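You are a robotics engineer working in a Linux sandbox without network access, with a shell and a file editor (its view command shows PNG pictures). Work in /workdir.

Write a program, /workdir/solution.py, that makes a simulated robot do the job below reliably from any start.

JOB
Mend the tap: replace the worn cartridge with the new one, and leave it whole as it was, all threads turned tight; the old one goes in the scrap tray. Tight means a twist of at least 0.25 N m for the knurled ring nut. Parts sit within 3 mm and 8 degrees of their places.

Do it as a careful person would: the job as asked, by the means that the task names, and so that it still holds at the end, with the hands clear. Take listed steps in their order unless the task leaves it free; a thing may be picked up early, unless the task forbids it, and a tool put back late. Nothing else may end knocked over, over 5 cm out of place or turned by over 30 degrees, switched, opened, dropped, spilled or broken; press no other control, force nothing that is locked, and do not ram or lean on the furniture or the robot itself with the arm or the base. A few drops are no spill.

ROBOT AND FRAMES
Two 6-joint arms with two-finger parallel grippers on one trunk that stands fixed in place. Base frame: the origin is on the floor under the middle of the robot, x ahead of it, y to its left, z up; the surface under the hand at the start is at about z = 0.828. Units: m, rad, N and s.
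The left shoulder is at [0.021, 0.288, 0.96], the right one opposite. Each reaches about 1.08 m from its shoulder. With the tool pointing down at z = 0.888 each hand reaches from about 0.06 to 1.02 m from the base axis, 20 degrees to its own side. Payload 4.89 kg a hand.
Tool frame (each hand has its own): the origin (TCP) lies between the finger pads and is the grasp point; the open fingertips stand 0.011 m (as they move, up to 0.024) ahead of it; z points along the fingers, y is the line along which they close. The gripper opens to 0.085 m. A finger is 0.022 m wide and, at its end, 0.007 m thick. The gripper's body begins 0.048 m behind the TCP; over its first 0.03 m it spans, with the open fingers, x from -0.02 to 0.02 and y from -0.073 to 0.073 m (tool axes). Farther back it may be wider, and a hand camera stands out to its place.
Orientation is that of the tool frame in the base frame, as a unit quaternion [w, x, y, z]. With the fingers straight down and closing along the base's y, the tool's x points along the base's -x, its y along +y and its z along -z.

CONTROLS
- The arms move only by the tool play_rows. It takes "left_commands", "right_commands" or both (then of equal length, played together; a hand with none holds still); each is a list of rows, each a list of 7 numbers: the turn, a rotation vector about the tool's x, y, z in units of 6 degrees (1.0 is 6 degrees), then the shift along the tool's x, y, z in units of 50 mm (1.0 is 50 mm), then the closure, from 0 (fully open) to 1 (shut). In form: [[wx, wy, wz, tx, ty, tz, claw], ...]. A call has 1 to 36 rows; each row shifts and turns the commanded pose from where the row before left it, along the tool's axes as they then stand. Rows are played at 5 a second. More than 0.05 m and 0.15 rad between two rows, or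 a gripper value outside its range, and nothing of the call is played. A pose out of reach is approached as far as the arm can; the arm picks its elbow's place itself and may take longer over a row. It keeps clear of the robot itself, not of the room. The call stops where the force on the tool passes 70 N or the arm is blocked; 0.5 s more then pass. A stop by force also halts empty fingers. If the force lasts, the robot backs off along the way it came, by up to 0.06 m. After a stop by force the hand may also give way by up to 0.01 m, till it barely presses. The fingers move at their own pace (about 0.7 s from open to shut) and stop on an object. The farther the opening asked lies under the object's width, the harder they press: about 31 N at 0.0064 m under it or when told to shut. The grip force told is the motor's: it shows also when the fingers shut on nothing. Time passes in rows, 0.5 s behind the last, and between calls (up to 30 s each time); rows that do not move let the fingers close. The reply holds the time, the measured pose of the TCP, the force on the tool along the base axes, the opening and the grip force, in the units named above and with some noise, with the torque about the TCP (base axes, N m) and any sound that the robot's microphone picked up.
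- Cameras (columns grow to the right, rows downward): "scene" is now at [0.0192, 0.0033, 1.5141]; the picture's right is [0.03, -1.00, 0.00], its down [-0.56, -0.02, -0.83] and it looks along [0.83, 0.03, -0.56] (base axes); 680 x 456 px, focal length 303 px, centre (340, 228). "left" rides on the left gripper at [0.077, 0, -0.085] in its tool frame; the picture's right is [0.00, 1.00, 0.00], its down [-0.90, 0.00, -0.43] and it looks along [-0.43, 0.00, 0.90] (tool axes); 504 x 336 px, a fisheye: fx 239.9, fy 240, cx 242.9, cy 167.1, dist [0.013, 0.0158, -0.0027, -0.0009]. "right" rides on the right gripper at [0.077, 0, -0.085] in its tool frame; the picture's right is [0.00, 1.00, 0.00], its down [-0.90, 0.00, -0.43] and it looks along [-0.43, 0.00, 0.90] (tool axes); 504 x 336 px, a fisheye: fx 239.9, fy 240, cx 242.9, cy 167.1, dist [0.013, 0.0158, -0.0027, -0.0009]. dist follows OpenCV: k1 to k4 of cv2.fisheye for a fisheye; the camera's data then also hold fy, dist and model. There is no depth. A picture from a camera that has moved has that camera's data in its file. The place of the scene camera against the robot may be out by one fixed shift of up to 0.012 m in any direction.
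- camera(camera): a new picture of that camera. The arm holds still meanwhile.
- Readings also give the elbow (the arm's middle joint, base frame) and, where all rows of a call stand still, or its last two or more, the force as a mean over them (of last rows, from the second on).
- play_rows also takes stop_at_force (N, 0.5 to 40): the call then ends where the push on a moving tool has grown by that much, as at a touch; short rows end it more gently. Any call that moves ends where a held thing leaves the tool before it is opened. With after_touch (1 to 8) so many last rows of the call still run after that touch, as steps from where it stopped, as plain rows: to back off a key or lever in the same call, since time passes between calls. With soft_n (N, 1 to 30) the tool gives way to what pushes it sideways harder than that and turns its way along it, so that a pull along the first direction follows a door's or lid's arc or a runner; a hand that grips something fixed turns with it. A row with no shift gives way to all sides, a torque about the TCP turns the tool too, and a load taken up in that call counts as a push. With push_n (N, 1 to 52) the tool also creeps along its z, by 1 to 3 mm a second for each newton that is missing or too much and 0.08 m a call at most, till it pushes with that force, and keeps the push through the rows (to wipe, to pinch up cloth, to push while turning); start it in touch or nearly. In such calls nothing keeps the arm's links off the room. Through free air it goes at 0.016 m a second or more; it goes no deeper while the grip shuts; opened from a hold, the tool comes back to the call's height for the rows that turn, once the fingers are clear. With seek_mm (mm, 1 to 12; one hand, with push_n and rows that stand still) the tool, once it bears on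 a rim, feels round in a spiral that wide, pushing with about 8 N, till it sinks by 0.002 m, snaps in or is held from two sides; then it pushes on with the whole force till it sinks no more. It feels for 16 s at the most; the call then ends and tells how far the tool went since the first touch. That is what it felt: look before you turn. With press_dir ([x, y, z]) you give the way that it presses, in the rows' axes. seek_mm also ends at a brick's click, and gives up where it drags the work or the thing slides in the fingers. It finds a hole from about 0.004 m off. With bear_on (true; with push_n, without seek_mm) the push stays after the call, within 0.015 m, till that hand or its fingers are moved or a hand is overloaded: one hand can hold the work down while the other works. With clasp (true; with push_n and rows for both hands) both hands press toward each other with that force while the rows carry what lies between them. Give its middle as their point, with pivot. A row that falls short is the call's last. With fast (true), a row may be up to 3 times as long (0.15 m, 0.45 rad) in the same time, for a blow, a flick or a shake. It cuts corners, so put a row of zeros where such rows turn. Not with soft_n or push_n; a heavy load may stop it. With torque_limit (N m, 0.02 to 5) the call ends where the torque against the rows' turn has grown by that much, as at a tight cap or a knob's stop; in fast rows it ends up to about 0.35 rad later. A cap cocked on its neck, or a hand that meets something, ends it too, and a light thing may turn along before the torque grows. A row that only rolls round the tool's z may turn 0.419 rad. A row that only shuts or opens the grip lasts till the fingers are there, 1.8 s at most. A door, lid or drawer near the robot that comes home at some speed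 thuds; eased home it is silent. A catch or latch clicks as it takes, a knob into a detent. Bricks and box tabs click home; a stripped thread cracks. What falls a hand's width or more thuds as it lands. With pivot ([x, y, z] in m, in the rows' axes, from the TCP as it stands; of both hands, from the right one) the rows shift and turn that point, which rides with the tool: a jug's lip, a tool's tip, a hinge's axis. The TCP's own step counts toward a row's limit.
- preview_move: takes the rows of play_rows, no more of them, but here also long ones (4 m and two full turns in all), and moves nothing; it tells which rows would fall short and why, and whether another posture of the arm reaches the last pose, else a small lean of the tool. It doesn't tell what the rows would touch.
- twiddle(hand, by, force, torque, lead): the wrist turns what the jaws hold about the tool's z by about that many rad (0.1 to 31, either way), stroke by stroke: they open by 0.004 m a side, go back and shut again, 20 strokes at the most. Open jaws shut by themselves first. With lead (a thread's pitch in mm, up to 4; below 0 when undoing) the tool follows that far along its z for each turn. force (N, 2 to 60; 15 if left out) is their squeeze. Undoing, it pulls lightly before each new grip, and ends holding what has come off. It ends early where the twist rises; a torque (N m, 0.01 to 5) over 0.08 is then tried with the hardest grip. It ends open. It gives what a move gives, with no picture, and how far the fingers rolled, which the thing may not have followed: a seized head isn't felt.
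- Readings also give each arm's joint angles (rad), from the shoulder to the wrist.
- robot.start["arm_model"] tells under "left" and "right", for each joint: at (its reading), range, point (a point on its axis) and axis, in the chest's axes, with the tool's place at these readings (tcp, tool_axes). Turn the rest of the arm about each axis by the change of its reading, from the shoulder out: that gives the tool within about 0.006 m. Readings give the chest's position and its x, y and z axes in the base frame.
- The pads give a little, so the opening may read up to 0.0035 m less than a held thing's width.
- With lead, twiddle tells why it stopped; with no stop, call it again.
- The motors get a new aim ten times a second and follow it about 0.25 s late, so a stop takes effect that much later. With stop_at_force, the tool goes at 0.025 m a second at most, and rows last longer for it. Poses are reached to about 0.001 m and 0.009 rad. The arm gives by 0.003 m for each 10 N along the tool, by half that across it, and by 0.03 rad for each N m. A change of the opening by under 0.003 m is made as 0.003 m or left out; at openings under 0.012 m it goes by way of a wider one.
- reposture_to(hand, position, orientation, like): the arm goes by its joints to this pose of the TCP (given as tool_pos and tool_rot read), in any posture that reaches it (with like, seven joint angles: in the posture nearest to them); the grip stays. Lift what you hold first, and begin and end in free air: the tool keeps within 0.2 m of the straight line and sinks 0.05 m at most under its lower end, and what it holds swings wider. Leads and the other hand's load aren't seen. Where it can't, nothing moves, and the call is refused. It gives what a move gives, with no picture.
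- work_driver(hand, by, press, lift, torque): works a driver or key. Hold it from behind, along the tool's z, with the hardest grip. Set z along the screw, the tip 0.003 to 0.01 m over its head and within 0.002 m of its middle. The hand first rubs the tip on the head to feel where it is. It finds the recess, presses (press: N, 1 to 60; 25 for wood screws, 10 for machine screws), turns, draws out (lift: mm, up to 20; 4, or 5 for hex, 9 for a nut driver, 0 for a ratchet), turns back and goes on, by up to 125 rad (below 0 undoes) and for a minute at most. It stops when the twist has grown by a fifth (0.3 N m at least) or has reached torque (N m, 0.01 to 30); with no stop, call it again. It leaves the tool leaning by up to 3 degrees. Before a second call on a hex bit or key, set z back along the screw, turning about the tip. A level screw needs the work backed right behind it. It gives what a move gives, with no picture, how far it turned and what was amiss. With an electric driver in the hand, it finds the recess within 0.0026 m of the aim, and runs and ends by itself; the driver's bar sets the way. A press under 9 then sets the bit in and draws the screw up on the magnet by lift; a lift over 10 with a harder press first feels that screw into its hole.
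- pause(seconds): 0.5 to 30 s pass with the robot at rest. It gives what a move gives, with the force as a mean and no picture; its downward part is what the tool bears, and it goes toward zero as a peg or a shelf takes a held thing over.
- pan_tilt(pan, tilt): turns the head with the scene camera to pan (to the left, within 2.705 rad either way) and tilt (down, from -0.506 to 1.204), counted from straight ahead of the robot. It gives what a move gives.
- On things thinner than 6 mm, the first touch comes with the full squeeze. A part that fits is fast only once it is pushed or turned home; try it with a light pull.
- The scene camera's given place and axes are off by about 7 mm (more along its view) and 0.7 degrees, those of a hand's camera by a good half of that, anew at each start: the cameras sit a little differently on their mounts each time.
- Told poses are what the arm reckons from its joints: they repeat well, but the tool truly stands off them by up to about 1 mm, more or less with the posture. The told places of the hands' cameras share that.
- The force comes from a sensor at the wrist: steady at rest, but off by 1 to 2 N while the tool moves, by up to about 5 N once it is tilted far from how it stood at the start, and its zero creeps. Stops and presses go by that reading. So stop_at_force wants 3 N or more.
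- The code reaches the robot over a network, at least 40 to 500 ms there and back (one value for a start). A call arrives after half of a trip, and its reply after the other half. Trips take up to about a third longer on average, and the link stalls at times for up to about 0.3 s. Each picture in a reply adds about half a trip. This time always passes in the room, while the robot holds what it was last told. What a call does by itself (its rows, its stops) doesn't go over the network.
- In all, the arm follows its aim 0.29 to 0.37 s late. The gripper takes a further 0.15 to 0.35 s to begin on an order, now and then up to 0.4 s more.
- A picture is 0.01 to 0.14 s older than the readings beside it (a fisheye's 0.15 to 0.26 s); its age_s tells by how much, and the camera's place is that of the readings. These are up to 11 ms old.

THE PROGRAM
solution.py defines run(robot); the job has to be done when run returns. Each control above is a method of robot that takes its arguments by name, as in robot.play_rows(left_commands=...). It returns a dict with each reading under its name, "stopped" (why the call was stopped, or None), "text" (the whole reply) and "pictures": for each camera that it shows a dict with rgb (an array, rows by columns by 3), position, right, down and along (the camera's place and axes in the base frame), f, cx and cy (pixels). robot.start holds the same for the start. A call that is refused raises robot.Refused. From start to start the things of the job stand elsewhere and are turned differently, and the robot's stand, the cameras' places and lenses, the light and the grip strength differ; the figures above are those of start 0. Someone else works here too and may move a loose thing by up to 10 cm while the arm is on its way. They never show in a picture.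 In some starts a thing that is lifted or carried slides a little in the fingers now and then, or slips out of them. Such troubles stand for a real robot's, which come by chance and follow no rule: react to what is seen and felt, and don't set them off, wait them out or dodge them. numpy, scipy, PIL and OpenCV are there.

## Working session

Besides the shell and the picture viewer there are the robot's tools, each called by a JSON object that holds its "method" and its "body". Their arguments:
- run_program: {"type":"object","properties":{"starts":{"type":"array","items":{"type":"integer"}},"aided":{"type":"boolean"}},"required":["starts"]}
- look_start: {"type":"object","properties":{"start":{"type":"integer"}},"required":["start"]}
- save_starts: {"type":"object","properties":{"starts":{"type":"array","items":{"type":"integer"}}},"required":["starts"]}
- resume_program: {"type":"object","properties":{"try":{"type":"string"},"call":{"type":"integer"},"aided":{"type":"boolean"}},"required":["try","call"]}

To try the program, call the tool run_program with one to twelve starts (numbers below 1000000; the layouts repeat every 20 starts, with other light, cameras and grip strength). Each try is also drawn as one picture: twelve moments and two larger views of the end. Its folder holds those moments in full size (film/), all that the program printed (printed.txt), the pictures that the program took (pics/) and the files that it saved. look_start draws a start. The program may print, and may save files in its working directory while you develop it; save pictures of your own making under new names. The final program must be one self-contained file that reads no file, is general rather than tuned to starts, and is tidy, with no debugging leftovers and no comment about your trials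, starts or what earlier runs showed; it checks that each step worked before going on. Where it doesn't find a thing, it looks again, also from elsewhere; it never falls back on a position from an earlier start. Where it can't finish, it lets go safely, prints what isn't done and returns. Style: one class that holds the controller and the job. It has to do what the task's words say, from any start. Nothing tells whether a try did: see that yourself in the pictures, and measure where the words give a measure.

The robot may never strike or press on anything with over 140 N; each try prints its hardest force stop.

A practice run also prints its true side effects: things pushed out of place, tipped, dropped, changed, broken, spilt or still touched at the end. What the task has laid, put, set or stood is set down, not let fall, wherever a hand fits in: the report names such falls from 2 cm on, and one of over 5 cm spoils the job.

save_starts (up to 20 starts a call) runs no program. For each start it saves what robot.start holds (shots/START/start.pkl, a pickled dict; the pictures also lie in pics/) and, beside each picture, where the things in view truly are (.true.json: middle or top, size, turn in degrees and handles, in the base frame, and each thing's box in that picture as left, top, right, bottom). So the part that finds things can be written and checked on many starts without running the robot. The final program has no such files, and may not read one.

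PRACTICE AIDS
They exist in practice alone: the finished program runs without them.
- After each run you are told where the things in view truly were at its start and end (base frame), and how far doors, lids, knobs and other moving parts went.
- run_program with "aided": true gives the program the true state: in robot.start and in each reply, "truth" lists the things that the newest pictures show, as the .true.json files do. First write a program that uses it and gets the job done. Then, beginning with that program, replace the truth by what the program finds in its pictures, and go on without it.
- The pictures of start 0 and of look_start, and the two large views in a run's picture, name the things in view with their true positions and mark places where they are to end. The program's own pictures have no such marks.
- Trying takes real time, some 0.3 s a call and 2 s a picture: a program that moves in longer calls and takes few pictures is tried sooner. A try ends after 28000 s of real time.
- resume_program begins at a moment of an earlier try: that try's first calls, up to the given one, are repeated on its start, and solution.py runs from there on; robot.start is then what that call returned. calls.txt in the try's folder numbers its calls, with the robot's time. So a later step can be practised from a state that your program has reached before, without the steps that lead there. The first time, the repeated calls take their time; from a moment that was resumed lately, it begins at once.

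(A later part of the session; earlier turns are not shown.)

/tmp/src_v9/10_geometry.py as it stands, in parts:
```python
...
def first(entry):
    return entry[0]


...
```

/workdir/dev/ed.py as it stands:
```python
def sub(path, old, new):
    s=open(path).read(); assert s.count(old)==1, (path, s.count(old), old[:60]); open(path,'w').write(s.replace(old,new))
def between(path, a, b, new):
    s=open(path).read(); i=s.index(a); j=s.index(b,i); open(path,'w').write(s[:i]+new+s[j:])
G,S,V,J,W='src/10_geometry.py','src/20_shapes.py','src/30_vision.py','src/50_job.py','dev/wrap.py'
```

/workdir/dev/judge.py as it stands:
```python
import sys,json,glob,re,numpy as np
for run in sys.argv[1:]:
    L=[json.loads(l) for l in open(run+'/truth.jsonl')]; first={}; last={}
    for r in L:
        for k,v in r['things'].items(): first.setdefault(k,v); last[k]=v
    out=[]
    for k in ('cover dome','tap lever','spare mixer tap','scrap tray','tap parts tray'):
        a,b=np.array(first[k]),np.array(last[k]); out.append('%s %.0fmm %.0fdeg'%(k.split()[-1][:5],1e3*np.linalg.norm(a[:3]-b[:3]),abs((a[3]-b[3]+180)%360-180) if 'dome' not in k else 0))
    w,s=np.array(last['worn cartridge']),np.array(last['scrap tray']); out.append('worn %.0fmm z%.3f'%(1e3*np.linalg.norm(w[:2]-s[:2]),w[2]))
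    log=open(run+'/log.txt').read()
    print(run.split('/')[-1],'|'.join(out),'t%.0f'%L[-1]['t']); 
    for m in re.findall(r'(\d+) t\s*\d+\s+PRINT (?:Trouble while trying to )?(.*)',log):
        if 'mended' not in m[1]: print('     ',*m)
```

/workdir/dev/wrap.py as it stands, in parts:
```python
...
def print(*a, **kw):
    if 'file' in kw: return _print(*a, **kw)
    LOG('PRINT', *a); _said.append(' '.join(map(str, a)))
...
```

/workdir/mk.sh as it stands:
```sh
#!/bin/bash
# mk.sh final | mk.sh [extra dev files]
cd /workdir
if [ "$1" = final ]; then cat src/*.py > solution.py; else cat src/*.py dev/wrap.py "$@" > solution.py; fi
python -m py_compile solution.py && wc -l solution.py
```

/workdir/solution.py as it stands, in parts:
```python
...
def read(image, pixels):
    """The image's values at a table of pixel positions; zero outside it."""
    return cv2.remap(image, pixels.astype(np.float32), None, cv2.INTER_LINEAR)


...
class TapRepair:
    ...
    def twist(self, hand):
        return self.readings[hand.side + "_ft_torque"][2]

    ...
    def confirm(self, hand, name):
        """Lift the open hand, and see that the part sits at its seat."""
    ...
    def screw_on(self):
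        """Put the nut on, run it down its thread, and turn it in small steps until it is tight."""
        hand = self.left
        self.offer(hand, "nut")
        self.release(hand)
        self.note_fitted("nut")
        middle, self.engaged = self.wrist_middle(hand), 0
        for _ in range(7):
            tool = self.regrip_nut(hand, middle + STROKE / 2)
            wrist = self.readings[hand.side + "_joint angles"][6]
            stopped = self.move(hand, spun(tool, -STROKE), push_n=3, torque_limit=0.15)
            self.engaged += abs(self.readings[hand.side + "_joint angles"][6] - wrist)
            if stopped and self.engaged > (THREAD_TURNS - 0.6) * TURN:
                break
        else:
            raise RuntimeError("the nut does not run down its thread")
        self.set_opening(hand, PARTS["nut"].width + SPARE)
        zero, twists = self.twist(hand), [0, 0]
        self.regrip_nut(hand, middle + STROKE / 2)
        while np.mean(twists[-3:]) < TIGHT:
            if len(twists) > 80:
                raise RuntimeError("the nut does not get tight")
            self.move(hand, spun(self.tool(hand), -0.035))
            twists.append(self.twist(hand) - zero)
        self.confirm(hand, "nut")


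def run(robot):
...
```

{"method": "run_program", "body": {"starts": [62,63,64,65,66,67,68,69,70,71,72,73], "aided": true}}

```text
start 62: the program ran to its end; ended at 647 s after 327 calls; force stops 0; side effects: none; picture: runs/040_start62/film.png
truly, at the start (base frame, m): spare mixer tap middle [0.663, 0.047, 0.895], turned -113.0 degrees; new cartridge middle [0.692, 0.23, 0.868], turned -135.0 degrees; cover dome middle [0.692, 0.035, 0.964], turned -113.0 degrees; tap lever middle [0.662, 0.048, 0.999], turned -113.0 degrees; scrap tray top [0.666, -0.15, 0.832], turned -85.0 degrees; scrap tray middle [0.666, -0.15, 0.843], turned -85.0 degrees
truly, at the end (base frame, m): spare mixer tap middle [0.664, 0.047, 0.895], turned -113.0 degrees; cover dome middle [0.692, 0.035, 0.964], turned -107.0 degrees; tap lever middle [0.662, 0.048, 0.999], turned -114.0 degrees; worn cartridge middle [0.666, -0.148, 0.868], turned -115.0 degrees; scrap tray top [0.666, -0.15, 0.832], turned -85.0 degrees
truly, parts that move: battery tester test button slides from 0 (shut) to 3 (open) mm: -0 at the start, -0 to -0 on the way, -0 at the end; scent diffuser mist button slides from 0 (shut) to 3 (open) mm: -0 at the start, -0 to -0 on the way, -0 at the end; ultraviolet box lid turns from 0 (shut) to 100 (open) degrees: -0 at the start, -0 to -0 on the way, -0 at the end; top centre bench drawer slides from 0 (shut) to 380 (open) mm: 0 at the start, 0 to 0 on the way, 0 at the end; wax warmer heat dial turns from 0 (shut) to 180 (open) degrees: 0 at the start, 0 to 0 on the way, 0 at the end; middle centre bench drawer slides from 0 (shut) to 380 (open) mm: 0 at the start, 0 to 0 on the way, 0 at the end; ultrasonic cleaner start button slides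 from 0 (shut) to 3 (open) mm: -0 at the start, -0 to -0 on the way, -0 at the end; top right bench drawer slides from 0 (shut) to 380 (open) mm: 0 at the start, 0 to 0 on the way, 0 at the end
t 647.0 calls 327 cpu 30 troubles 0 The tap is mended.

start 63: the program ran to its end; ended at 679 s after 312 calls; force stops 0; side effects: none; picture: runs/040_start63/film.png
truly, at the start (base frame, m): spare mixer tap middle [0.596, 0.132, 0.895], turned -112.0 degrees; new cartridge middle [0.612, 0.32, 0.868], turned -76.0 degrees; cover dome middle [0.625, 0.12, 0.964], turned -112.0 degrees; tap lever middle [0.595, 0.133, 0.999], turned -112.0 degrees; scrap tray top [0.656, -0.117, 0.832], turned -86.0 degrees; tap parts tray middle [0.614, 0.39, 0.834], turned -90.0 degrees
truly, at the end (base frame, m): spare mixer tap middle [0.596, 0.132, 0.895], turned -112.0 degrees; cover dome middle [0.625, 0.12, 0.964], turned -112.0 degrees; tap lever middle [0.595, 0.132, 0.999], turned -112.0 degrees; worn cartridge middle [0.656, -0.115, 0.868], turned -117.0 degrees; scrap tray top [0.656, -0.117, 0.832], turned -86.0 degrees
truly, parts that move: battery tester test button slides from 0 (shut) to 3 (open) mm: -0 at the start, -0 to -0 on the way, -0 at the end; ultraviolet box lid turns from 0 (shut) to 100 (open) degrees: -0 at the start, -0 to -0 on the way, -0 at the end; ultraviolet box start button slides from 0 (shut) to 3 (open) mm: -0 at the start, -0 to -0 on the way, -0 at the end; top centre bench drawer slides from 0 (shut) to 380 (open) mm: 0 at the start, 0 to 0 on the way, 0 at the end; wax warmer heat dial turns from 0 (shut) to 180 (open) degrees: 0 at the start, 0 to 0 on the way, 0 at the end; middle centre bench drawer slides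 from 0 (shut) to 380 (open) mm: 0 at the start, 0 to 0 on the way, 0 at the end; top right bench drawer slides from 0 (shut) to 380 (open) mm: 0 at the start, 0 to 0 on the way, 0 at the end; ultrasonic cleaner start button slides from 0 (shut) to 3 (open) mm: -0 at the start, -0 to -0 on the way, -0 at the end
t 678.7 calls 312 cpu 29 troubles 0 The tap is mended.

start 64: the program ran to its end; ended at 726 s after 330 calls; force stops 0; side effects: none; picture: runs/040_start64/film.png
truly, at the start (base frame, m): spare mixer tap middle [0.559, 0.069, 0.895], turned -59.0 degrees; new cartridge middle [0.584, 0.251, 0.868], turned 61.0 degrees; cover dome middle [0.585, 0.085, 0.964], turned -59.0 degrees; tap lever middle [0.557, 0.069, 0.999], turned -59.0 degrees; scrap tray top [0.511, -0.137, 0.832], turned -99.0 degrees; scrap tray middle [0.511, -0.137, 0.843], turned -99.0 degrees; rechargeable battery middle [0.73, -0.15, 0.853], turned -80.0 degrees; rechargeable battery middle [0.75, -0.115, 0.853], turned -80.0 degrees; silver ring middle [0.73, 0.01, 0.832], turned -90.0 degrees; tap parts tray middle [0.564, 0.34, 0.834], turned -90.0 degrees; battery tester test button middle [0.746, -0.234, 0.851], slid to -0.0 (shut 0.0, open 0.003)
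truly, at the end (base frame, m): spare mixer tap middle [0.559, 0.069, 0.895], turned -59.0 degrees; cover dome middle [0.585, 0.085, 0.964], turned -59.0 degrees; tap lever middle [0.557, 0.069, 0.999], turned -60.0 degrees; worn cartridge middle [0.511, -0.137, 0.868], turned -68.0 degrees; scrap tray top [0.511, -0.137, 0.832], turned -99.0 degrees; mixer tap leaflet middle [0.561, 0.709, 0.961], turned -96.0 degrees
truly, parts that move: battery tester test button slides from 0 (shut) to 3 (open) mm: -0 at the start, -0 to -0 on the way, -0 at the end; ultraviolet box lid turns from 0 (shut) to 100 (open) degrees: -0 at the start, -0 to -0 on the way, -0 at the end; top centre bench drawer slides from 0 (shut) to 380 (open) mm: 0 at the start, 0 to 0 on the way, 0 at the end; wax warmer heat dial turns from 0 (shut) to 180 (open) degrees: 0 at the start, 0 to 0 on the way, 0 at the end; middle centre bench drawer slides from 0 (shut) to 380 (open) mm: 0 at the start, 0 to 0 on the way, 0 at the end; top right bench drawer slides from 0 (shut) to 380 (open) mm: 0 at the start, 0 to 0 on the way, 0 at the end
t 725.4 calls 330 cpu 34 troubles 0 The tap is mended.

start 65: the program ran to its end; ended at 720 s after 328 calls; force stops 0; side effects: none; picture: runs/040_start65/film.png
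truly, at the start (base frame, m): spare mixer tap middle [0.602, 0.007, 0.895], turned -111.0 degrees; new cartridge middle [0.557, 0.187, 0.868], turned 175.0 degrees; cover dome middle [0.631, -0.004, 0.964], turned -111.0 degrees; tap lever middle [0.6, 0.008, 0.999], turned -111.0 degrees; scrap tray top [0.529, -0.236, 0.832], turned -81.0 degrees; scrap tray middle [0.529, -0.236, 0.843], turned -81.0 degrees; rechargeable battery middle [0.73, -0.2, 0.853], turned -80.0 degrees; tap parts tray middle [0.564, 0.279, 0.834], turned -92.0 degrees; rechargeable battery middle [0.75, -0.165, 0.853], turned -80.0 degrees; battery tester test button middle [0.746, -0.284, 0.851], slid to -0.0 (shut 0.0, open 0.003); silver ring middle [0.73, -0.04, 0.832], turned -90.0 degrees; measuring jug middle [0.79, 0.32, 0.9], turned 110.0 degrees; battery tester middle [0.78, -0.28, 0.848], turned -84.0 degrees; reading glasses middle [0.76, 0.1, 0.849], turned -78.0 degrees
truly, at the end (base frame, m): spare mixer tap middle [0.602, 0.007, 0.895], turned -111.0 degrees; cover dome middle [0.631, -0.004, 0.964], turned -111.0 degrees; tap lever middle [0.6, 0.008, 0.999], turned -110.0 degrees; worn cartridge middle [0.53, -0.234, 0.868], turned -111.0 degrees; scrap tray top [0.529, -0.236, 0.832], turned -81.0 degrees; mixer tap leaflet middle [0.573, 0.66, 0.961], turned -92.0 degrees
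truly, parts that move: battery tester test button slides from 0 (shut) to 3 (open) mm: -0 at the start, -0 to -0 on the way, -0 at the end; scent diffuser lid turns from 0 (shut) to 110 (open) degrees: -0 at the start, -0 to -0 on the way, -0 at the end; scent diffuser mist button slides from 0 (shut) to 3 (open) mm: -0 at the start, -0 to -0 on the way, -0 at the end; ultraviolet box lid turns from 0 (shut) to 100 (open) degrees: -0 at the start, -0 to -0 on the way, -0 at the end; top right bench drawer slides from 0 (shut) to 380 (open) mm: 0 at the start, 0 to 0 on the way, 0 at the end; ultraviolet box start button slides from 0 (shut) to 3 (open) mm: -0 at the start, -0 to -0 on the way, -0 at the end; wax warmer heat dial turns from 0 (shut) to 180 (open) degrees: 0 at the start, 0 to 0 on the way, 0 at the end; top centre bench drawer slides from 0 (shut) to 380 (open) mm: 0 at the start, 0 to 0 on the way, 0 at the end
t 719.9 calls 328 cpu 32 troubles 0 The tap is mended.

start 66: the program ran to its end; ended at 782 s after 342 calls; force stops 0; side effects: none; picture: runs/040_start66/film.png
truly, at the start (base frame, m): spare mixer tap middle [0.6, 0.034, 0.895], turned -71.0 degrees; new cartridge middle [0.527, 0.221, 0.868], turned 68.0 degrees; cover dome middle [0.629, 0.044, 0.964], turned -71.0 degrees; tap lever middle [0.599, 0.033, 0.999], turned -71.0 degrees; scrap tray top [0.668, -0.175, 0.832], turned -82.0 degrees; scrap tray middle [0.668, -0.175, 0.843], turned -82.0 degrees; tap parts tray middle [0.598, 0.327, 0.834], turned -87.0 degrees; rechargeable battery middle [0.78, -0.15, 0.853], turned -80.0 degrees; battery tester test button middle [0.796, -0.234, 0.851], slid to -0.0 (shut 0.0, open 0.003); rechargeable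 battery middle [0.8, -0.115, 0.853], turned -80.0 degrees
truly, at the end (base frame, m): spare mixer tap middle [0.6, 0.034, 0.895], turned -71.0 degrees; cover dome middle [0.629, 0.044, 0.964], turned -71.0 degrees; tap lever middle [0.598, 0.033, 0.999], turned -71.0 degrees; worn cartridge middle [0.67, -0.176, 0.868], turned -77.0 degrees; scrap tray top [0.668, -0.175, 0.832], turned -82.0 degrees
truly, parts that move: battery tester test button slides from 0 (shut) to 3 (open) mm: -0 at the start, -0 to -0 on the way, -0 at the end; ultraviolet box lid turns from 0 (shut) to 100 (open) degrees: -0 at the start, -0 to -0 on the way, -0 at the end; top centre bench drawer slides from 0 (shut) to 380 (open) mm: 0 at the start, 0 to 0 on the way, 0 at the end; wax warmer heat dial turns from 0 (shut) to 180 (open) degrees: 0 at the start, 0 to 0 on the way, 0 at the end; ultrasonic cleaner start button slides from 0 (shut) to 3 (open) mm: -0 at the start, -0 to -0 on the way, -0 at the end; middle centre bench drawer slides from 0 (shut) to 380 (open) mm: 0 at the start, 0 to 0 on the way, 0 at the end; top right bench drawer slides from 0 (shut) to 380 (open) mm: 0 at the start, 0 to 0 on the way, 0 at the end; electric toothbrush power button slides from 0 (shut) to 3 (open) mm: -0 at the start, -0 to -0 on the way, -0 at the end
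t 782.0 calls 342 cpu 33 troubles 0 The tap is mended.

start 67: the program ran to its end; ended at 759 s after 351 calls; force stops 0; side effects: none; picture: runs/040_start67/film.png
truly, at the start (base frame, m): spare mixer tap middle [0.57, -0.034, 0.895], turned -89.0 degrees; new cartridge middle [0.537, 0.172, 0.868], turned 77.0 degrees; cover dome middle [0.601, -0.034, 0.964], turned -89.0 degrees; tap lever middle [0.568, -0.034, 0.999], turned -89.0 degrees; scrap tray top [0.523, -0.234, 0.832], turned -71.0 degrees; scrap tray middle [0.523, -0.234, 0.843], turned -71.0 degrees; rechargeable battery middle [0.68, -0.2, 0.853], turned -80.0 degrees; battery tester test button middle [0.696, -0.284, 0.851], slid to -0.0 (shut 0.0, open 0.003); rechargeable battery middle [0.7, -0.165, 0.853], turned -80.0 degrees; tap parts tray middle [0.51, 0.276, 0.834], turned -96.0 degrees; battery tester middle [0.73, -0.28, 0.848], turned -84.0 degrees; ultraviolet box lid middle [0.734, -0.48, 0.885], turned to -0.0 degrees (shut 0.0, open 100.0); silver ring middle [0.68, -0.04, 0.832], turned -90.0 degrees; reading glasses middle [0.71, 0.1, 0.849], turned -78.0 degrees; rinsing cup middle [0.8, -0.12, 0.874], turned -90.0 degrees; ultraviolet box middle [0.716, -0.48, 0.853], turned -90.0 degrees
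truly, at the end (base frame, m): spare mixer tap middle [0.57, -0.034, 0.895], turned -89.0 degrees; cover dome middle [0.601, -0.034, 0.964], turned -90.0 degrees; tap lever middle [0.568, -0.034, 0.999], turned -89.0 degrees; worn cartridge middle [0.522, -0.231, 0.868], turned -110.0 degrees; scrap tray top [0.523, -0.234, 0.832], turned -71.0 degrees; mixer tap leaflet middle [0.531, 0.767, 0.961], turned -88.0 degrees
truly, parts that move: battery tester test button slides from 0 (shut) to 3 (open) mm: -0 at the start, -0 to -0 on the way, -0 at the end; ultraviolet box lid turns from 0 (shut) to 100 (open) degrees: -0 at the start, -0 to -0 on the way, -0 at the end; scent diffuser lid turns from 0 (shut) to 110 (open) degrees: -0 at the start, -0 to -0 on the way, -0 at the end; scent diffuser mist button slides from 0 (shut) to 3 (open) mm: -0 at the start, -0 to -0 on the way, -0 at the end; ultraviolet box start button slides from 0 (shut) to 3 (open) mm: -0 at the start, -0 to -0 on the way, -0 at the end; top centre bench drawer slides from 0 (shut) to 380 (open) mm: 0 at the start, 0 to 0 on the way, 0 at the end; wax warmer heat dial turns from 0 (shut) to 180 (open) degrees: 0 at the start, 0 to 0 on the way, 0 at the end; middle centre bench drawer slides from 0 (shut) to 380 (open) mm: 0 at the start, 0 to 0 on the way, 0 at the end
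t 759.0 calls 351 cpu 36 troubles 1 The tap is mended.

start 68: the program ran to its end; ended at 670 s after 327 calls; force stops 0; side effects: none; picture: runs/040_start68/film.png
truly, at the start (base frame, m): spare mixer tap middle [0.689, -0.102, 0.895], turned -101.0 degrees; new cartridge middle [0.693, 0.104, 0.868], turned 131.0 degrees; cover dome middle [0.719, -0.108, 0.964], turned -101.0 degrees; tap lever middle [0.687, -0.102, 0.999], turned -101.0 degrees; scrap tray top [0.714, -0.354, 0.832], turned -99.0 degrees; scrap tray middle [0.714, -0.354, 0.843], turned -99.0 degrees
truly, at the end (base frame, m): spare mixer tap middle [0.689, -0.102, 0.895], turned -101.0 degrees; cover dome middle [0.719, -0.108, 0.964], turned -101.0 degrees; tap lever middle [0.687, -0.102, 0.999], turned -100.0 degrees; worn cartridge middle [0.717, -0.352, 0.868], turned -100.0 degrees; scrap tray top [0.714, -0.354, 0.832], turned -99.0 degrees
truly, parts that move: battery tester test button slides from 0 (shut) to 3 (open) mm: -0 at the start, -0 to -0 on the way, -0 at the end; scent diffuser mist button slides from 0 (shut) to 3 (open) mm: -0 at the start, -0 to -0 on the way, -0 at the end; ultraviolet box lid turns from 0 (shut) to 100 (open) degrees: -0 at the start, -0 to -0 on the way, -0 at the end; ultraviolet box start button slides from 0 (shut) to 3 (open) mm: -0 at the start, -0 to -0 on the way, -0 at the end; wax warmer heat dial turns from 0 (shut) to 180 (open) degrees: 0 at the start, 0 to 0 on the way, 0 at the end; top centre bench drawer slides from 0 (shut) to 380 (open) mm: 0 at the start, 0 to 0 on the way, 0 at the end; middle centre bench drawer slides from 0 (shut) to 380 (open) mm: 0 at the start, 0 to 0 on the way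, 0 at the end; top right bench drawer slides from 0 (shut) to 380 (open) mm: 0 at the start, 0 to 0 on the way, 0 at the end
t 670.2 calls 327 cpu 31 troubles 0 The tap is mended.

start 69: the program ran to its end; ended at 784 s after 358 calls; force stops 0; side effects: none; picture: runs/040_start69/film.png
truly, at the start (base frame, m): spare mixer tap middle [0.527, 0.045, 0.895], turned -120.0 degrees; new cartridge middle [0.555, 0.212, 0.868], turned 61.0 degrees; cover dome middle [0.554, 0.03, 0.964], turned -120.0 degrees; tap lever middle [0.525, 0.046, 0.999], turned -120.0 degrees; scrap tray top [0.553, -0.192, 0.832], turned -100.0 degrees; scrap tray middle [0.553, -0.192, 0.843], turned -100.0 degrees; tap parts tray middle [0.507, 0.316, 0.834], turned -84.0 degrees; rechargeable battery middle [0.68, -0.15, 0.853], turned -80.0 degrees; rechargeable battery middle [0.7, -0.115, 0.853], turned -80.0 degrees
truly, at the end (base frame, m): spare mixer tap middle [0.527, 0.045, 0.895], turned -120.0 degrees; cover dome middle [0.554, 0.03, 0.964], turned -120.0 degrees; tap lever middle [0.526, 0.046, 0.999], turned -120.0 degrees; worn cartridge middle [0.554, -0.193, 0.868], turned -131.0 degrees; scrap tray top [0.553, -0.192, 0.832], turned -100.0 degrees; mixer tap leaflet middle [0.505, 0.701, 0.961], turned -88.0 degrees
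truly, parts that move: battery tester test button slides from 0 (shut) to 3 (open) mm: -0 at the start, -0 to -0 on the way, -0 at the end; scent diffuser mist button slides from 0 (shut) to 3 (open) mm: -0 at the start, -0 to -0 on the way, -0 at the end; ultraviolet box lid turns from 0 (shut) to 100 (open) degrees: -0 at the start, -0 to -0 on the way, -0 at the end; ultraviolet box start button slides from 0 (shut) to 3 (open) mm: -0 at the start, -0 to -0 on the way, -0 at the end; top centre bench drawer slides from 0 (shut) to 380 (open) mm: 0 at the start, 0 to 0 on the way, 0 at the end; wax warmer heat dial turns from 0 (shut) to 180 (open) degrees: 0 at the start, 0 to 0 on the way, 0 at the end; middle centre bench drawer slides from 0 (shut) to 380 (open) mm: 0 at the start, 0 to 0 on the way, 0 at the end; top right bench drawer slides from 0 (shut) to 380 (open) mm: 0 at the start, 0 to 0 on the way, 0 at the end
t 783.5 calls 358 cpu 46 troubles 1 The tap is mended.

start 70: the program ran to its end; ended at 707 s after 324 calls; force stops 0; side effects: none; picture: runs/040_start70/film.png
truly, at the start (base frame, m): spare mixer tap middle [0.579, -0.041, 0.895], turned -65.0 degrees; new cartridge middle [0.528, 0.145, 0.868], turned 158.0 degrees; cover dome middle [0.607, -0.028, 0.964], turned -65.0 degrees; tap lever middle [0.578, -0.042, 0.999], turned -65.0 degrees; scrap tray top [0.508, -0.296, 0.832], turned -82.0 degrees; tap parts tray middle [0.554, 0.247, 0.834], turned -86.0 degrees; reading glasses middle [0.76, 0.05, 0.849], turned -78.0 degrees; scrap tray middle [0.508, -0.296, 0.843], turned -82.0 degrees
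truly, at the end (base frame, m): spare mixer tap middle [0.579, -0.041, 0.895], turned -65.0 degrees; cover dome middle [0.607, -0.028, 0.964], turned -65.0 degrees; tap lever middle [0.578, -0.042, 0.999], turned -64.0 degrees; worn cartridge middle [0.508, -0.299, 0.868], turned -52.0 degrees; scrap tray top [0.508, -0.296, 0.832], turned -82.0 degrees; mixer tap leaflet middle [0.576, 0.698, 0.961], turned -87.0 degrees
truly, parts that move: battery tester test button slides from 0 (shut) to 3 (open) mm: -0 at the start, -0 to -0 on the way, -0 at the end; ultraviolet box lid turns from 0 (shut) to 100 (open) degrees: -0 at the start, -0 to -0 on the way, -0 at the end; ultraviolet box start button slides from 0 (shut) to 3 (open) mm: -0 at the start, -0 to -0 on the way, -0 at the end; top right bench drawer slides from 0 (shut) to 380 (open) mm: 0 at the start, 0 to 0 on the way, 0 at the end; top centre bench drawer slides from 0 (shut) to 380 (open) mm: 0 at the start, 0 to 0 on the way, 0 at the end; wax warmer heat dial turns from 0 (shut) to 180 (open) degrees: 0 at the start, 0 to 0 on the way, 0 at the end; ultrasonic cleaner start button slides from 0 (shut) to 3 (open) mm: -0 at the start, -0 to -0 on the way, -0 at the end; middle centre bench drawer slides from 0 (shut) to 380 (open) mm: 0 at the start, 0 to 0 on the way, 0 at the end
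t 707.2 calls 324 cpu 32 troubles 0 The tap is mended.

start 71: the program ran to its end; ended at 647 s after 335 calls; force stops 0; side effects: none; picture: runs/040_start71/film.png
truly, at the start (base frame, m): spare mixer tap middle [0.504, -0.056, 0.895], turned -117.0 degrees; new cartridge middle [0.484, 0.132, 0.868], turned 77.0 degrees; cover dome middle [0.532, -0.069, 0.964], turned -117.0 degrees; tap lever middle [0.503, -0.055, 0.999], turned -117.0 degrees; scrap tray top [0.546, -0.292, 0.832], turned -82.0 degrees; scrap tray middle [0.546, -0.292, 0.843], turned -82.0 degrees; rechargeable battery middle [0.68, -0.25, 0.853], turned -80.0 degrees; rechargeable battery middle [0.7, -0.215, 0.853], turned -80.0 degrees; tap parts tray middle [0.512, 0.208, 0.834], turned -94.0 degrees; battery tester test button middle [0.696, -0.334, 0.851], slid to -0.0 (shut 0.0, open 0.003); battery tester middle [0.73, -0.33, 0.848], turned -84.0 degrees; reading glasses middle [0.71, 0.05, 0.849], turned -78.0 degrees; silver ring middle [0.68, -0.09, 0.832], turned -90.0 degrees; measuring jug middle [0.74, 0.27, 0.9], turned 110.0 degrees; rinsing cup middle [0.8, -0.17, 0.874], turned -90.0 degrees
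truly, at the end (base frame, m): spare mixer tap middle [0.504, -0.056, 0.895], turned -117.0 degrees; cover dome middle [0.532, -0.069, 0.964], turned -116.0 degrees; tap lever middle [0.502, -0.055, 0.999], turned -116.0 degrees; worn cartridge middle [0.546, -0.292, 0.868], turned -112.0 degrees; scrap tray top [0.546, -0.292, 0.832], turned -82.0 degrees; mixer tap leaflet middle [0.531, 0.653, 0.961], turned -90.0 degrees
truly, parts that move: battery tester test button slides from 0 (shut) to 3 (open) mm: -0 at the start, -0 to -0 on the way, -0 at the end; ultraviolet box lid turns from 0 (shut) to 100 (open) degrees: -0 at the start, -0 to -0 on the way, -0 at the end; ultraviolet box start button slides from 0 (shut) to 3 (open) mm: -0 at the start, -0 to -0 on the way, -0 at the end; top centre bench drawer slides from 0 (shut) to 380 (open) mm: 0 at the start, 0 to 0 on the way, 0 at the end; wax warmer heat dial turns from 0 (shut) to 180 (open) degrees: 0 at the start, 0 to 0 on the way, 0 at the end; middle centre bench drawer slides from 0 (shut) to 380 (open) mm: 0 at the start, 0 to 0 on the way, 0 at the end; top right bench drawer slides from 0 (shut) to 380 (open) mm: 0 at the start, 0 to 0 on the way, 0 at the end
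t 646.9 calls 335 cpu 34 troubles 0 The tap is mended.

start 72: the program ran to its end; ended at 630 s after 327 calls; force stops 0; side effects: none; picture: runs/040_start72/film.png
truly, at the start (base frame, m): spare mixer tap middle [0.613, 0.008, 0.895], turned -71.0 degrees; new cartridge middle [0.595, 0.217, 0.868], turned 36.0 degrees; cover dome middle [0.642, 0.018, 0.964], turned -71.0 degrees; tap lever middle [0.611, 0.008, 0.999], turned -71.0 degrees; scrap tray top [0.597, -0.205, 0.832], turned -122.0 degrees; tap parts tray middle [0.614, 0.29, 0.834], turned -90.0 degrees; scrap tray middle [0.597, -0.205, 0.843], turned -122.0 degrees
truly, at the end (base frame, m): spare mixer tap middle [0.613, 0.008, 0.895], turned -71.0 degrees; cover dome middle [0.642, 0.018, 0.964], turned -71.0 degrees; tap lever middle [0.611, 0.008, 0.999], turned -71.0 degrees; worn cartridge middle [0.598, -0.203, 0.868], turned -62.0 degrees; scrap tray top [0.597, -0.205, 0.832], turned -122.0 degrees
truly, parts that move: battery tester test button slides from 0 (shut) to 3 (open) mm: -0 at the start, -0 to -0 on the way, -0 at the end; ultraviolet box lid turns from 0 (shut) to 100 (open) degrees: -0 at the start, -0 to -0 on the way, -0 at the end; top centre bench drawer slides from 0 (shut) to 380 (open) mm: 0 at the start, 0 to 0 on the way, 0 at the end; wax warmer heat dial turns from 0 (shut) to 180 (open) degrees: 0 at the start, 0 to 0 on the way, 0 at the end; top right bench drawer slides from 0 (shut) to 380 (open) mm: 0 at the start, 0 to 0 on the way, 0 at the end; middle centre bench drawer slides from 0 (shut) to 380 (open) mm: 0 at the start, 0 to 0 on the way, 0 at the end
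t 629.9 calls 327 cpu 33 troubles 0 The tap is mended.

start 73: the program ran to its end; ended at 634 s after 334 calls; force stops 0; side effects: none; picture: runs/040_start73/film.png
truly, at the start (base frame, m): spare mixer tap middle [0.525, -0.046, 0.895], turned -88.0 degrees; new cartridge middle [0.606, 0.16, 0.868], turned -132.0 degrees; cover dome middle [0.556, -0.045, 0.964], turned -88.0 degrees; tap lever middle [0.524, -0.046, 0.999], turned -88.0 degrees; scrap tray top [0.577, -0.284, 0.832], turned -101.0 degrees; scrap tray middle [0.577, -0.284, 0.843], turned -101.0 degrees; tap parts tray middle [0.56, 0.258, 0.834], turned -93.0 degrees; rechargeable battery middle [0.73, -0.25, 0.853], turned -80.0 degrees; rechargeable battery middle [0.75, -0.215, 0.853], turned -80.0 degrees; battery tester test button middle [0.746, -0.334, 0.851], slid to -0.0 (shut 0.0, open 0.003); silver ring middle [0.73, -0.09, 0.832], turned -90.0 degrees
truly, at the end (base frame, m): spare mixer tap middle [0.525, -0.046, 0.895], turned -88.0 degrees; cover dome middle [0.556, -0.045, 0.964], turned -88.0 degrees; tap lever middle [0.524, -0.046, 0.999], turned -88.0 degrees; worn cartridge middle [0.577, -0.285, 0.868], turned -102.0 degrees; scrap tray top [0.577, -0.284, 0.832], turned -101.0 degrees; mixer tap leaflet middle [0.561, 0.729, 0.961], turned -87.0 degrees
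truly, parts that move: battery tester test button slides from 0 (shut) to 3 (open) mm: -0 at the start, -0 to -0 on the way, -0 at the end; ultraviolet box lid turns from 0 (shut) to 100 (open) degrees: -0 at the start, -0 to -0 on the way, -0 at the end; ultraviolet box start button slides from 0 (shut) to 3 (open) mm: -0 at the start, -0 to -0 on the way, -0 at the end; top centre bench drawer slides from 0 (shut) to 380 (open) mm: 0 at the start, 0 to 0 on the way, 0 at the end; wax warmer heat dial turns from 0 (shut) to 180 (open) degrees: 0 at the start, 0 to 0 on the way, 0 at the end; middle centre bench drawer slides from 0 (shut) to 380 (open) mm: 0 at the start, 0 to 0 on the way, 0 at the end; top right bench drawer slides from 0 (shut) to 380 (open) mm: 0 at the start, 0 to 0 on the way, 0 at the end
t 634.3 calls 334 cpu 32 troubles 0 The tap is mended.
```

```bash
cd /workdir && python dev/judge.py runs/040_*
```

```text
040_start62 dome 0mm 0deg|lever 0mm 1deg|tap 1mm 0deg|tray 0mm 0deg|tray 0mm 0deg|worn 2mm z0.868 t647
040_start63 dome 0mm 0deg|lever 1mm 0deg|tap 0mm 0deg|tray 0mm 0deg|tray 0mm 0deg|worn 2mm z0.868 t679
040_start64 dome 0mm 0deg|lever 0mm 1deg|tap 0mm 0deg|tray 0mm 0deg|tray 0mm 0deg|worn 0mm z0.868 t725
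040_start65 dome 0mm 0deg|lever 0mm 1deg|tap 0mm 0deg|tray 0mm 0deg|tray 0mm 0deg|worn 2mm z0.868 t720
040_start66 dome 0mm 0deg|lever 1mm 0deg|tap 0mm 0deg|tray 0mm 0deg|tray 0mm 0deg|worn 2mm z0.868 t782
040_start67 dome 0mm 0deg|lever 0mm 0deg|tap 0mm 0deg|tray 0mm 0deg|tray 0mm 0deg|worn 3mm z0.868 t759
      162 put the worn cartridge in the scrap tray: the worn cartridge slid in the fingers
040_start68 dome 0mm 0deg|lever 0mm 1deg|tap 0mm 0deg|tray 0mm 0deg|tray 0mm 0deg|worn 4mm z0.868 t670
040_start69 dome 0mm 0deg|lever 1mm 0deg|tap 0mm 0deg|tray 0mm 0deg|tray 0mm 0deg|worn 1mm z0.868 t784
      220 screw the ring nut tight: the fingers did not shut on the nut
040_start70 dome 0mm 0deg|lever 0mm 1deg|tap 0mm 0deg|tray 0mm 0deg|tray 0mm 0deg|worn 3mm z0.868 t707
040_start71 dome 0mm 0deg|lever 1mm 1deg|tap 0mm 0deg|tray 0mm 0deg|tray 0mm 0deg|worn 0mm z0.868 t647
040_start72 dome 0mm 0deg|lever 0mm 0deg|tap 0mm 0deg|tray 0mm 0deg|tray 0mm 0deg|worn 2mm z0.868 t630
040_start73 dome 0mm 0deg|lever 0mm 0deg|tap 0mm 0deg|tray 0mm 0deg|tray 0mm 0deg|worn 1mm z0.868 t634
```

View /workdir/runs/040_start69/film.png

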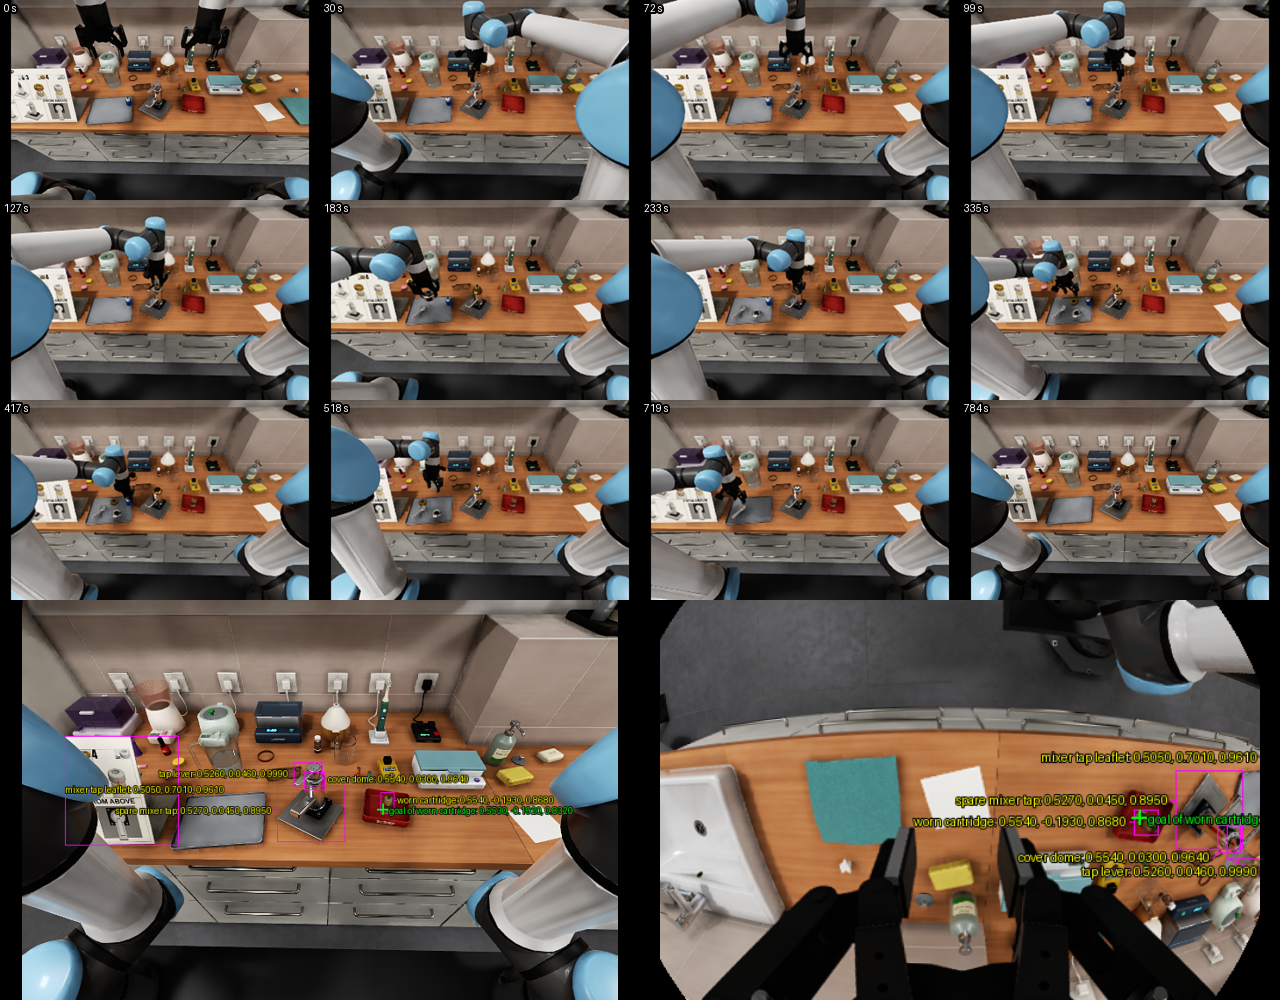

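```bash
cd /workdir && awk '$1>=208 && $1<=250' runs/040_start69/log.txt | grep -v ' \. [lr] ' | cut -c1-190; python - <<'EOF'
import json
prev=None
for l in open('/workdir/runs/040_start69/truth.jsonl'):
    r=json.loads(l); t=r['things'].get('knurled ring nut')
    if t and t!=prev and 190<r['n']<250: print(r['n'],r['t'],t); prev=t
EOF
ls runs/040_start69/pics | head -30; ls view | head -50
```

```text
211 t445   = measure tap True q0.71 err [-1.  -0.   0.5] yaw 0.0 tilt 0.0/0 cpu0
211 t445  = confirm left new cartridge q0.76 dz 0.4 err [-0.5  0.2  0.4] yaw 0.9 tilt 0.0/0 cpu0
211 t445  > screw_on
211 t445   > offer left nut
211 t445    > pick_up left nut
217 t454     = measure nut True q0.76 err [-0.7 -1.6  0. ] yaw -106.0 tilt 0.0/0 cpu0
220 t460     !! the fingers did not shut on the nut
220 t460  PRINT Trouble while trying to screw the ring nut tight: the fingers did not shut on the nut
222 t465  > screw_on
222 t465   > offer left nut
222 t465    > pick_up left nut
222 t465     > find left nut
238 t503      = inspect left nut at [563.3 309.4 847. ] q0.77 err [-0.8 -0.2 -0.3] yaw -39.1 tilt 0.6/0 cpu13
244 t526     = measure nut True q0.79 err [-0.5 -0.9  0. ] yaw -39.1 tilt 0.0/0 cpu0
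191 409.8 [0.564, 0.311, 0.84, -8.0, 0]
218 455.3 [0.563, 0.317, 0.84, -8.0, 0]
219 458.2 [0.558, 0.384, 0.84, -6.0, 0]
248 534.2 [0.559, 0.384, 0.851, -6.0, 0]
249 536.3 [0.557, 0.384, 0.876, -6.0, 0]
000_left.json
000_left.png
000_right.json
000_right.png
000_scene.json
000_scene.png
001_scene.json
001_scene.png
008_right.json
008_right.png
011_right.json
011_right.png
015_right.json
015_right.png
019_right.json
019_right.png
022_right.json
022_right.png
026_right.json
026_right.png
030_right.json
030_right.png
034_right.json
034_right.png
037_right.json
037_right.png
044_left.json
044_left.png
048_left.json
048_left.png
a.png
b.png
scenes0.png
scenes12.png
scenes16.png
scenes4.png
scenes8.png
```

```bash
cd /workdir && python - <<'EOF'
import cv2,glob,numpy as np
ims=[]
for s in (69,71,73,67):
    im=cv2.imread(f'runs/040_start{s}/pics/000_scene.png')
    ims.append(cv2.resize(im[140:300,0:200],None,fx=3.5,fy=3.5,interpolation=cv2.INTER_CUBIC))
cv2.imwrite('view/a.png',np.vstack([np.hstack(ims[:2]),np.hstack(ims[2:])]))
EOF
```

```text
(no output)
```

View /workdir/view/a.png

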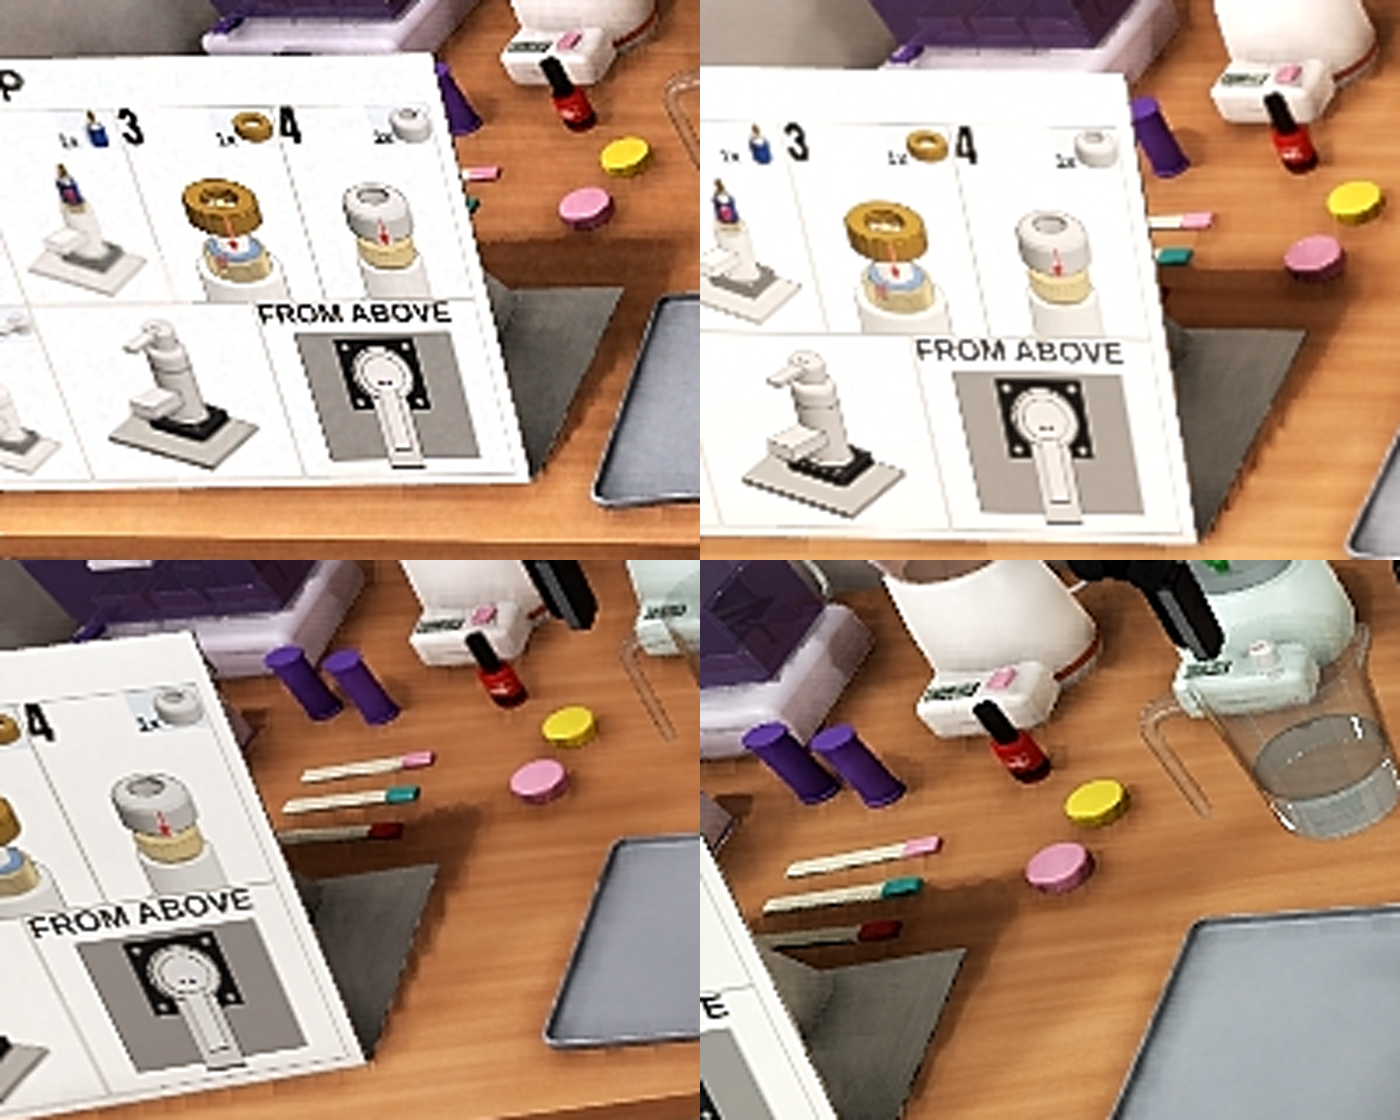

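```bash
cd /workdir && python - <<'EOF'
import json,glob,numpy as np
for run in sorted(glob.glob('runs/032_*')+glob.glob('runs/037_*')+glob.glob('runs/040_*')):
    L=[json.loads(l) for l in open(run+'/truth.jsonl')]; first={}; last={}
    for r in L:
        for k,v in r['things'].items(): first.setdefault(k,v); last[k]=v
    w=lambda a:(a+180)%360-180
    tap=first['spare mixer tap'][3]
    print(run[5:], 'dome %4.0f'%w(last['cover dome'][3]-first['cover dome'][3]), 'nut %5.0f z %.4f/%.4f'%(w(last['knurled ring nut'][3]-first['knurled ring nut'][3]),first['knurled ring nut'][2],last['knurled ring nut'][2]), 'cart %4.0f z%.4f'%(w(last['new cartridge'][3]-tap),last['new cartridge'][2]), 'lever %3.0f'%w(last['tap lever'][3]-tap))
EOF
python - <<'EOF'
import json
prev=None
for l in open('/workdir/runs/040_start62/truth.jsonl'):
    r=json.loads(l); t=r['things'].get('cover dome')
    if t and (prev is None or t[3]!=prev[3]): print(r['n'],r['t'],t,r['heard']); prev=t
EOF
```

```text
032_start40 dome   -1 nut    90 z 0.9610/0.9610 cart   -1 z0.9640 lever  -1
032_start41 dome    0 nut    91 z 0.9610/0.9610 cart    0 z0.9640 lever   0
032_start42 dome    0 nut    91 z 0.9610/0.9610 cart    1 z0.9640 lever   0
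032_start43 dome    0 nut    92 z 0.9610/0.9610 cart    0 z0.9640 lever   1
032_start44 dome   -5 nut   -37 z 0.9610/0.9610 cart    0 z0.9640 lever  -1
032_start45 dome    0 nut    91 z 0.9610/0.9610 cart   -1 z0.9640 lever   1
032_start46 dome    0 nut   153 z 0.9610/0.9610 cart   -4 z0.9640 lever   0
032_start47 dome   -1 nut   146 z 0.9610/0.9610 cart    0 z0.9640 lever   0
032_start48 dome   -3 nut    92 z 0.9610/0.9610 cart    0 z0.9640 lever   0
032_start49 dome    5 nut   114 z 0.9610/0.8400 cart -179 z0.8680 lever   6
037_start50 dome    0 nut    89 z 0.9610/0.9610 cart   -5 z0.9640 lever   1
037_start51 dome    1 nut    94 z 0.9610/0.9610 cart    1 z0.9640 lever   2
037_start52 dome   -5 nut    89 z 0.9610/0.9610 cart   -2 z0.9640 lever  -1
037_start53 dome    1 nut    97 z 0.9610/0.9610 cart    0 z0.9640 lever   0
037_start54 dome   -1 nut    91 z 0.9610/0.9610 cart   -1 z0.9640 lever  -1
037_start55 dome    0 nut    93 z 0.9610/0.9610 cart    0 z0.9640 lever   0
037_start56 dome    2 nut    93 z 0.9610/0.9610 cart    0 z0.9640 lever   0
037_start57 dome    0 nut    93 z 0.9610/0.9610 cart    0 z0.9640 lever  -1
037_start58 dome    0 nut   -68 z 0.9610/0.9610 cart    1 z0.9640 lever  -1
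037_start59 dome    1 nut    91 z 0.9610/0.9610 cart    1 z0.9640 lever   1
037_start60 dome    0 nut    92 z 0.9610/0.9610 cart    0 z0.9640 lever   0
037_start61 dome   -3 nut    91 z 0.9610/0.9610 cart    0 z0.9640 lever   0
040_start62 dome    6 nut    90 z 0.9610/0.9610 cart    4 z0.9640 lever  -1
040_start63 dome    0 nut    90 z 0.9610/0.9610 cart    0 z0.9640 lever   0
040_start64 dome    0 nut    90 z 0.9610/0.9610 cart    0 z0.9640 lever  -1
040_start65 dome    0 nut    96 z 0.9610/0.9610 cart    0 z0.9640 lever   1
040_start66 dome    0 nut   101 z 0.9610/0.9610 cart    1 z0.9640 lever   0
040_start67 dome   -1 nut    89 z 0.9610/0.9610 cart    0 z0.9640 lever   0
040_start68 dome    0 nut    92 z 0.9610/0.9610 cart    0 z0.9640 lever   1
040_start69 dome    0 nut    23 z 0.9610/0.9610 cart    0 z0.9640 lever   0
040_start70 dome    0 nut    93 z 0.9610/0.9610 cart    0 z0.9640 lever   1
040_start71 dome    1 nut    91 z 0.9610/0.9610 cart    0 z0.9640 lever   1
040_start72 dome    0 nut    91 z 0.9610/0.9610 cart   -2 z0.9640 lever   0
040_start73 dome    0 nut    91 z 0.9610/0.9610 cart    0 z0.9640 lever   0
0 0.0 [0.692, 0.035, 0.964, -113.0, 0] None
94 159.4 [0.611, 0.281, 1.045, -120.0, 0] None
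96 161.7 [0.612, 0.283, 1.009, -121.0, 1] None
98 163.7 [0.612, 0.282, 0.947, -120.0, 0] None
278 557.9 [0.692, 0.035, 1.042, -107.0, 0] None
```

```bash
cd /workdir && python - <<'EOF'
exec(open('dev/ed.py').read())
sub(J,'''            twists.append(self.twist(hand) - zero)
        self.confirm(hand, "nut")
''','''            twists.append(self.twist(hand) - zero)
        self.confirm(hand, "nut")
        print(f"The ring nut is tight at {np.mean(twists[-3:]):.2f} N m.")
''')
EOF
./mk.sh final; awk 'length>120' solution.py; python -m pyflakes solution.py 2>&1 | head; grep -n "open(\|truth\|pickle\|import " solution.py; grep -n "#" solution.py | grep -v -- "-----"; rm -rf /tmp/src_v10; cp -r src /tmp/src_v10
```

```text
1451 solution.py
python3.13: No module named pyflakes
7:from itertools import product
8:from types import SimpleNamespace
10:import cv2
11:import numpy as np
12:from scipy.spatial import cKDTree
13:from scipy.spatial.transform import Rotation
193:# Each shape stands on z = 0 with its axis along z. The spout, the lever's handle and the lug point along -x.
215:# Hue (degrees), its tolerance and the least saturation of each paint.
233:    if name == "lever":     # either end may be propped up on something
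506:        results.append((np.minimum(scores, scores[-2] + 0.1).mean(), group.pose))   # one view alone counts for little
553:TRAVEL = BENCH + 0.224      # a TCP height at which the hand and its load pass over the tap
557:SPARE = 0.016               # how much wider than a part the fingers open round it
558:STANDOFF = 0.08             # how far the hands keep back before and after one passes a part to the other
563:# Ways to pinch a part that lies: a point, the opening there, and the closing direction unless it is round there.
568:# seat: the height of the part's foot over the tap's. rests: the most that it stays over its seat when put on right.
569:# width, grip: the opening that holds it upright, and the TCP's height over its foot then.
570:# keyed: the turns against it at which it can be gripped, where its yaw matters.
584:TIGHT = 0.42                # N m, with a margin over what the job asks for
586:# How far a fit may move a pose: shifts along and turns about x, y and z.
591:SEEN, CLEAR = 0.3, 0.5      # the least match that counts as seeing a thing, and one that leaves no doubt
611:        self.places = {}                                            # poses of the things that stand by themselves
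612:        self.stack = ["worn cartridge", "nut", "dome", "lever"]     # what is fitted to the tap
613:        self.strayed = set()                                        # parts that have to be looked for
614:        self.engaged = THREAD_TURNS * TURN                          # how far the nut is turned onto its thread
615:        self.tried = []                                             # tool poses at which lying parts were gripped
769:            if np.linalg.norm(ahead[:3, 3] - aim[:3, 3]) < 0.12 * MM:   # the arm ignores shorter shifts
947:        least = SEEN if any(piece.paint for piece in SHAPES[name]) else 1.3 * SEEN    # edges alone mislead more
955:        self.setbacks += 2 * (where is None)    # a whole search in vain counts threefold
1329:        if self.engaged <= 0:   # a nut that has caught on the thread's start comes free once it is turned in a little
```

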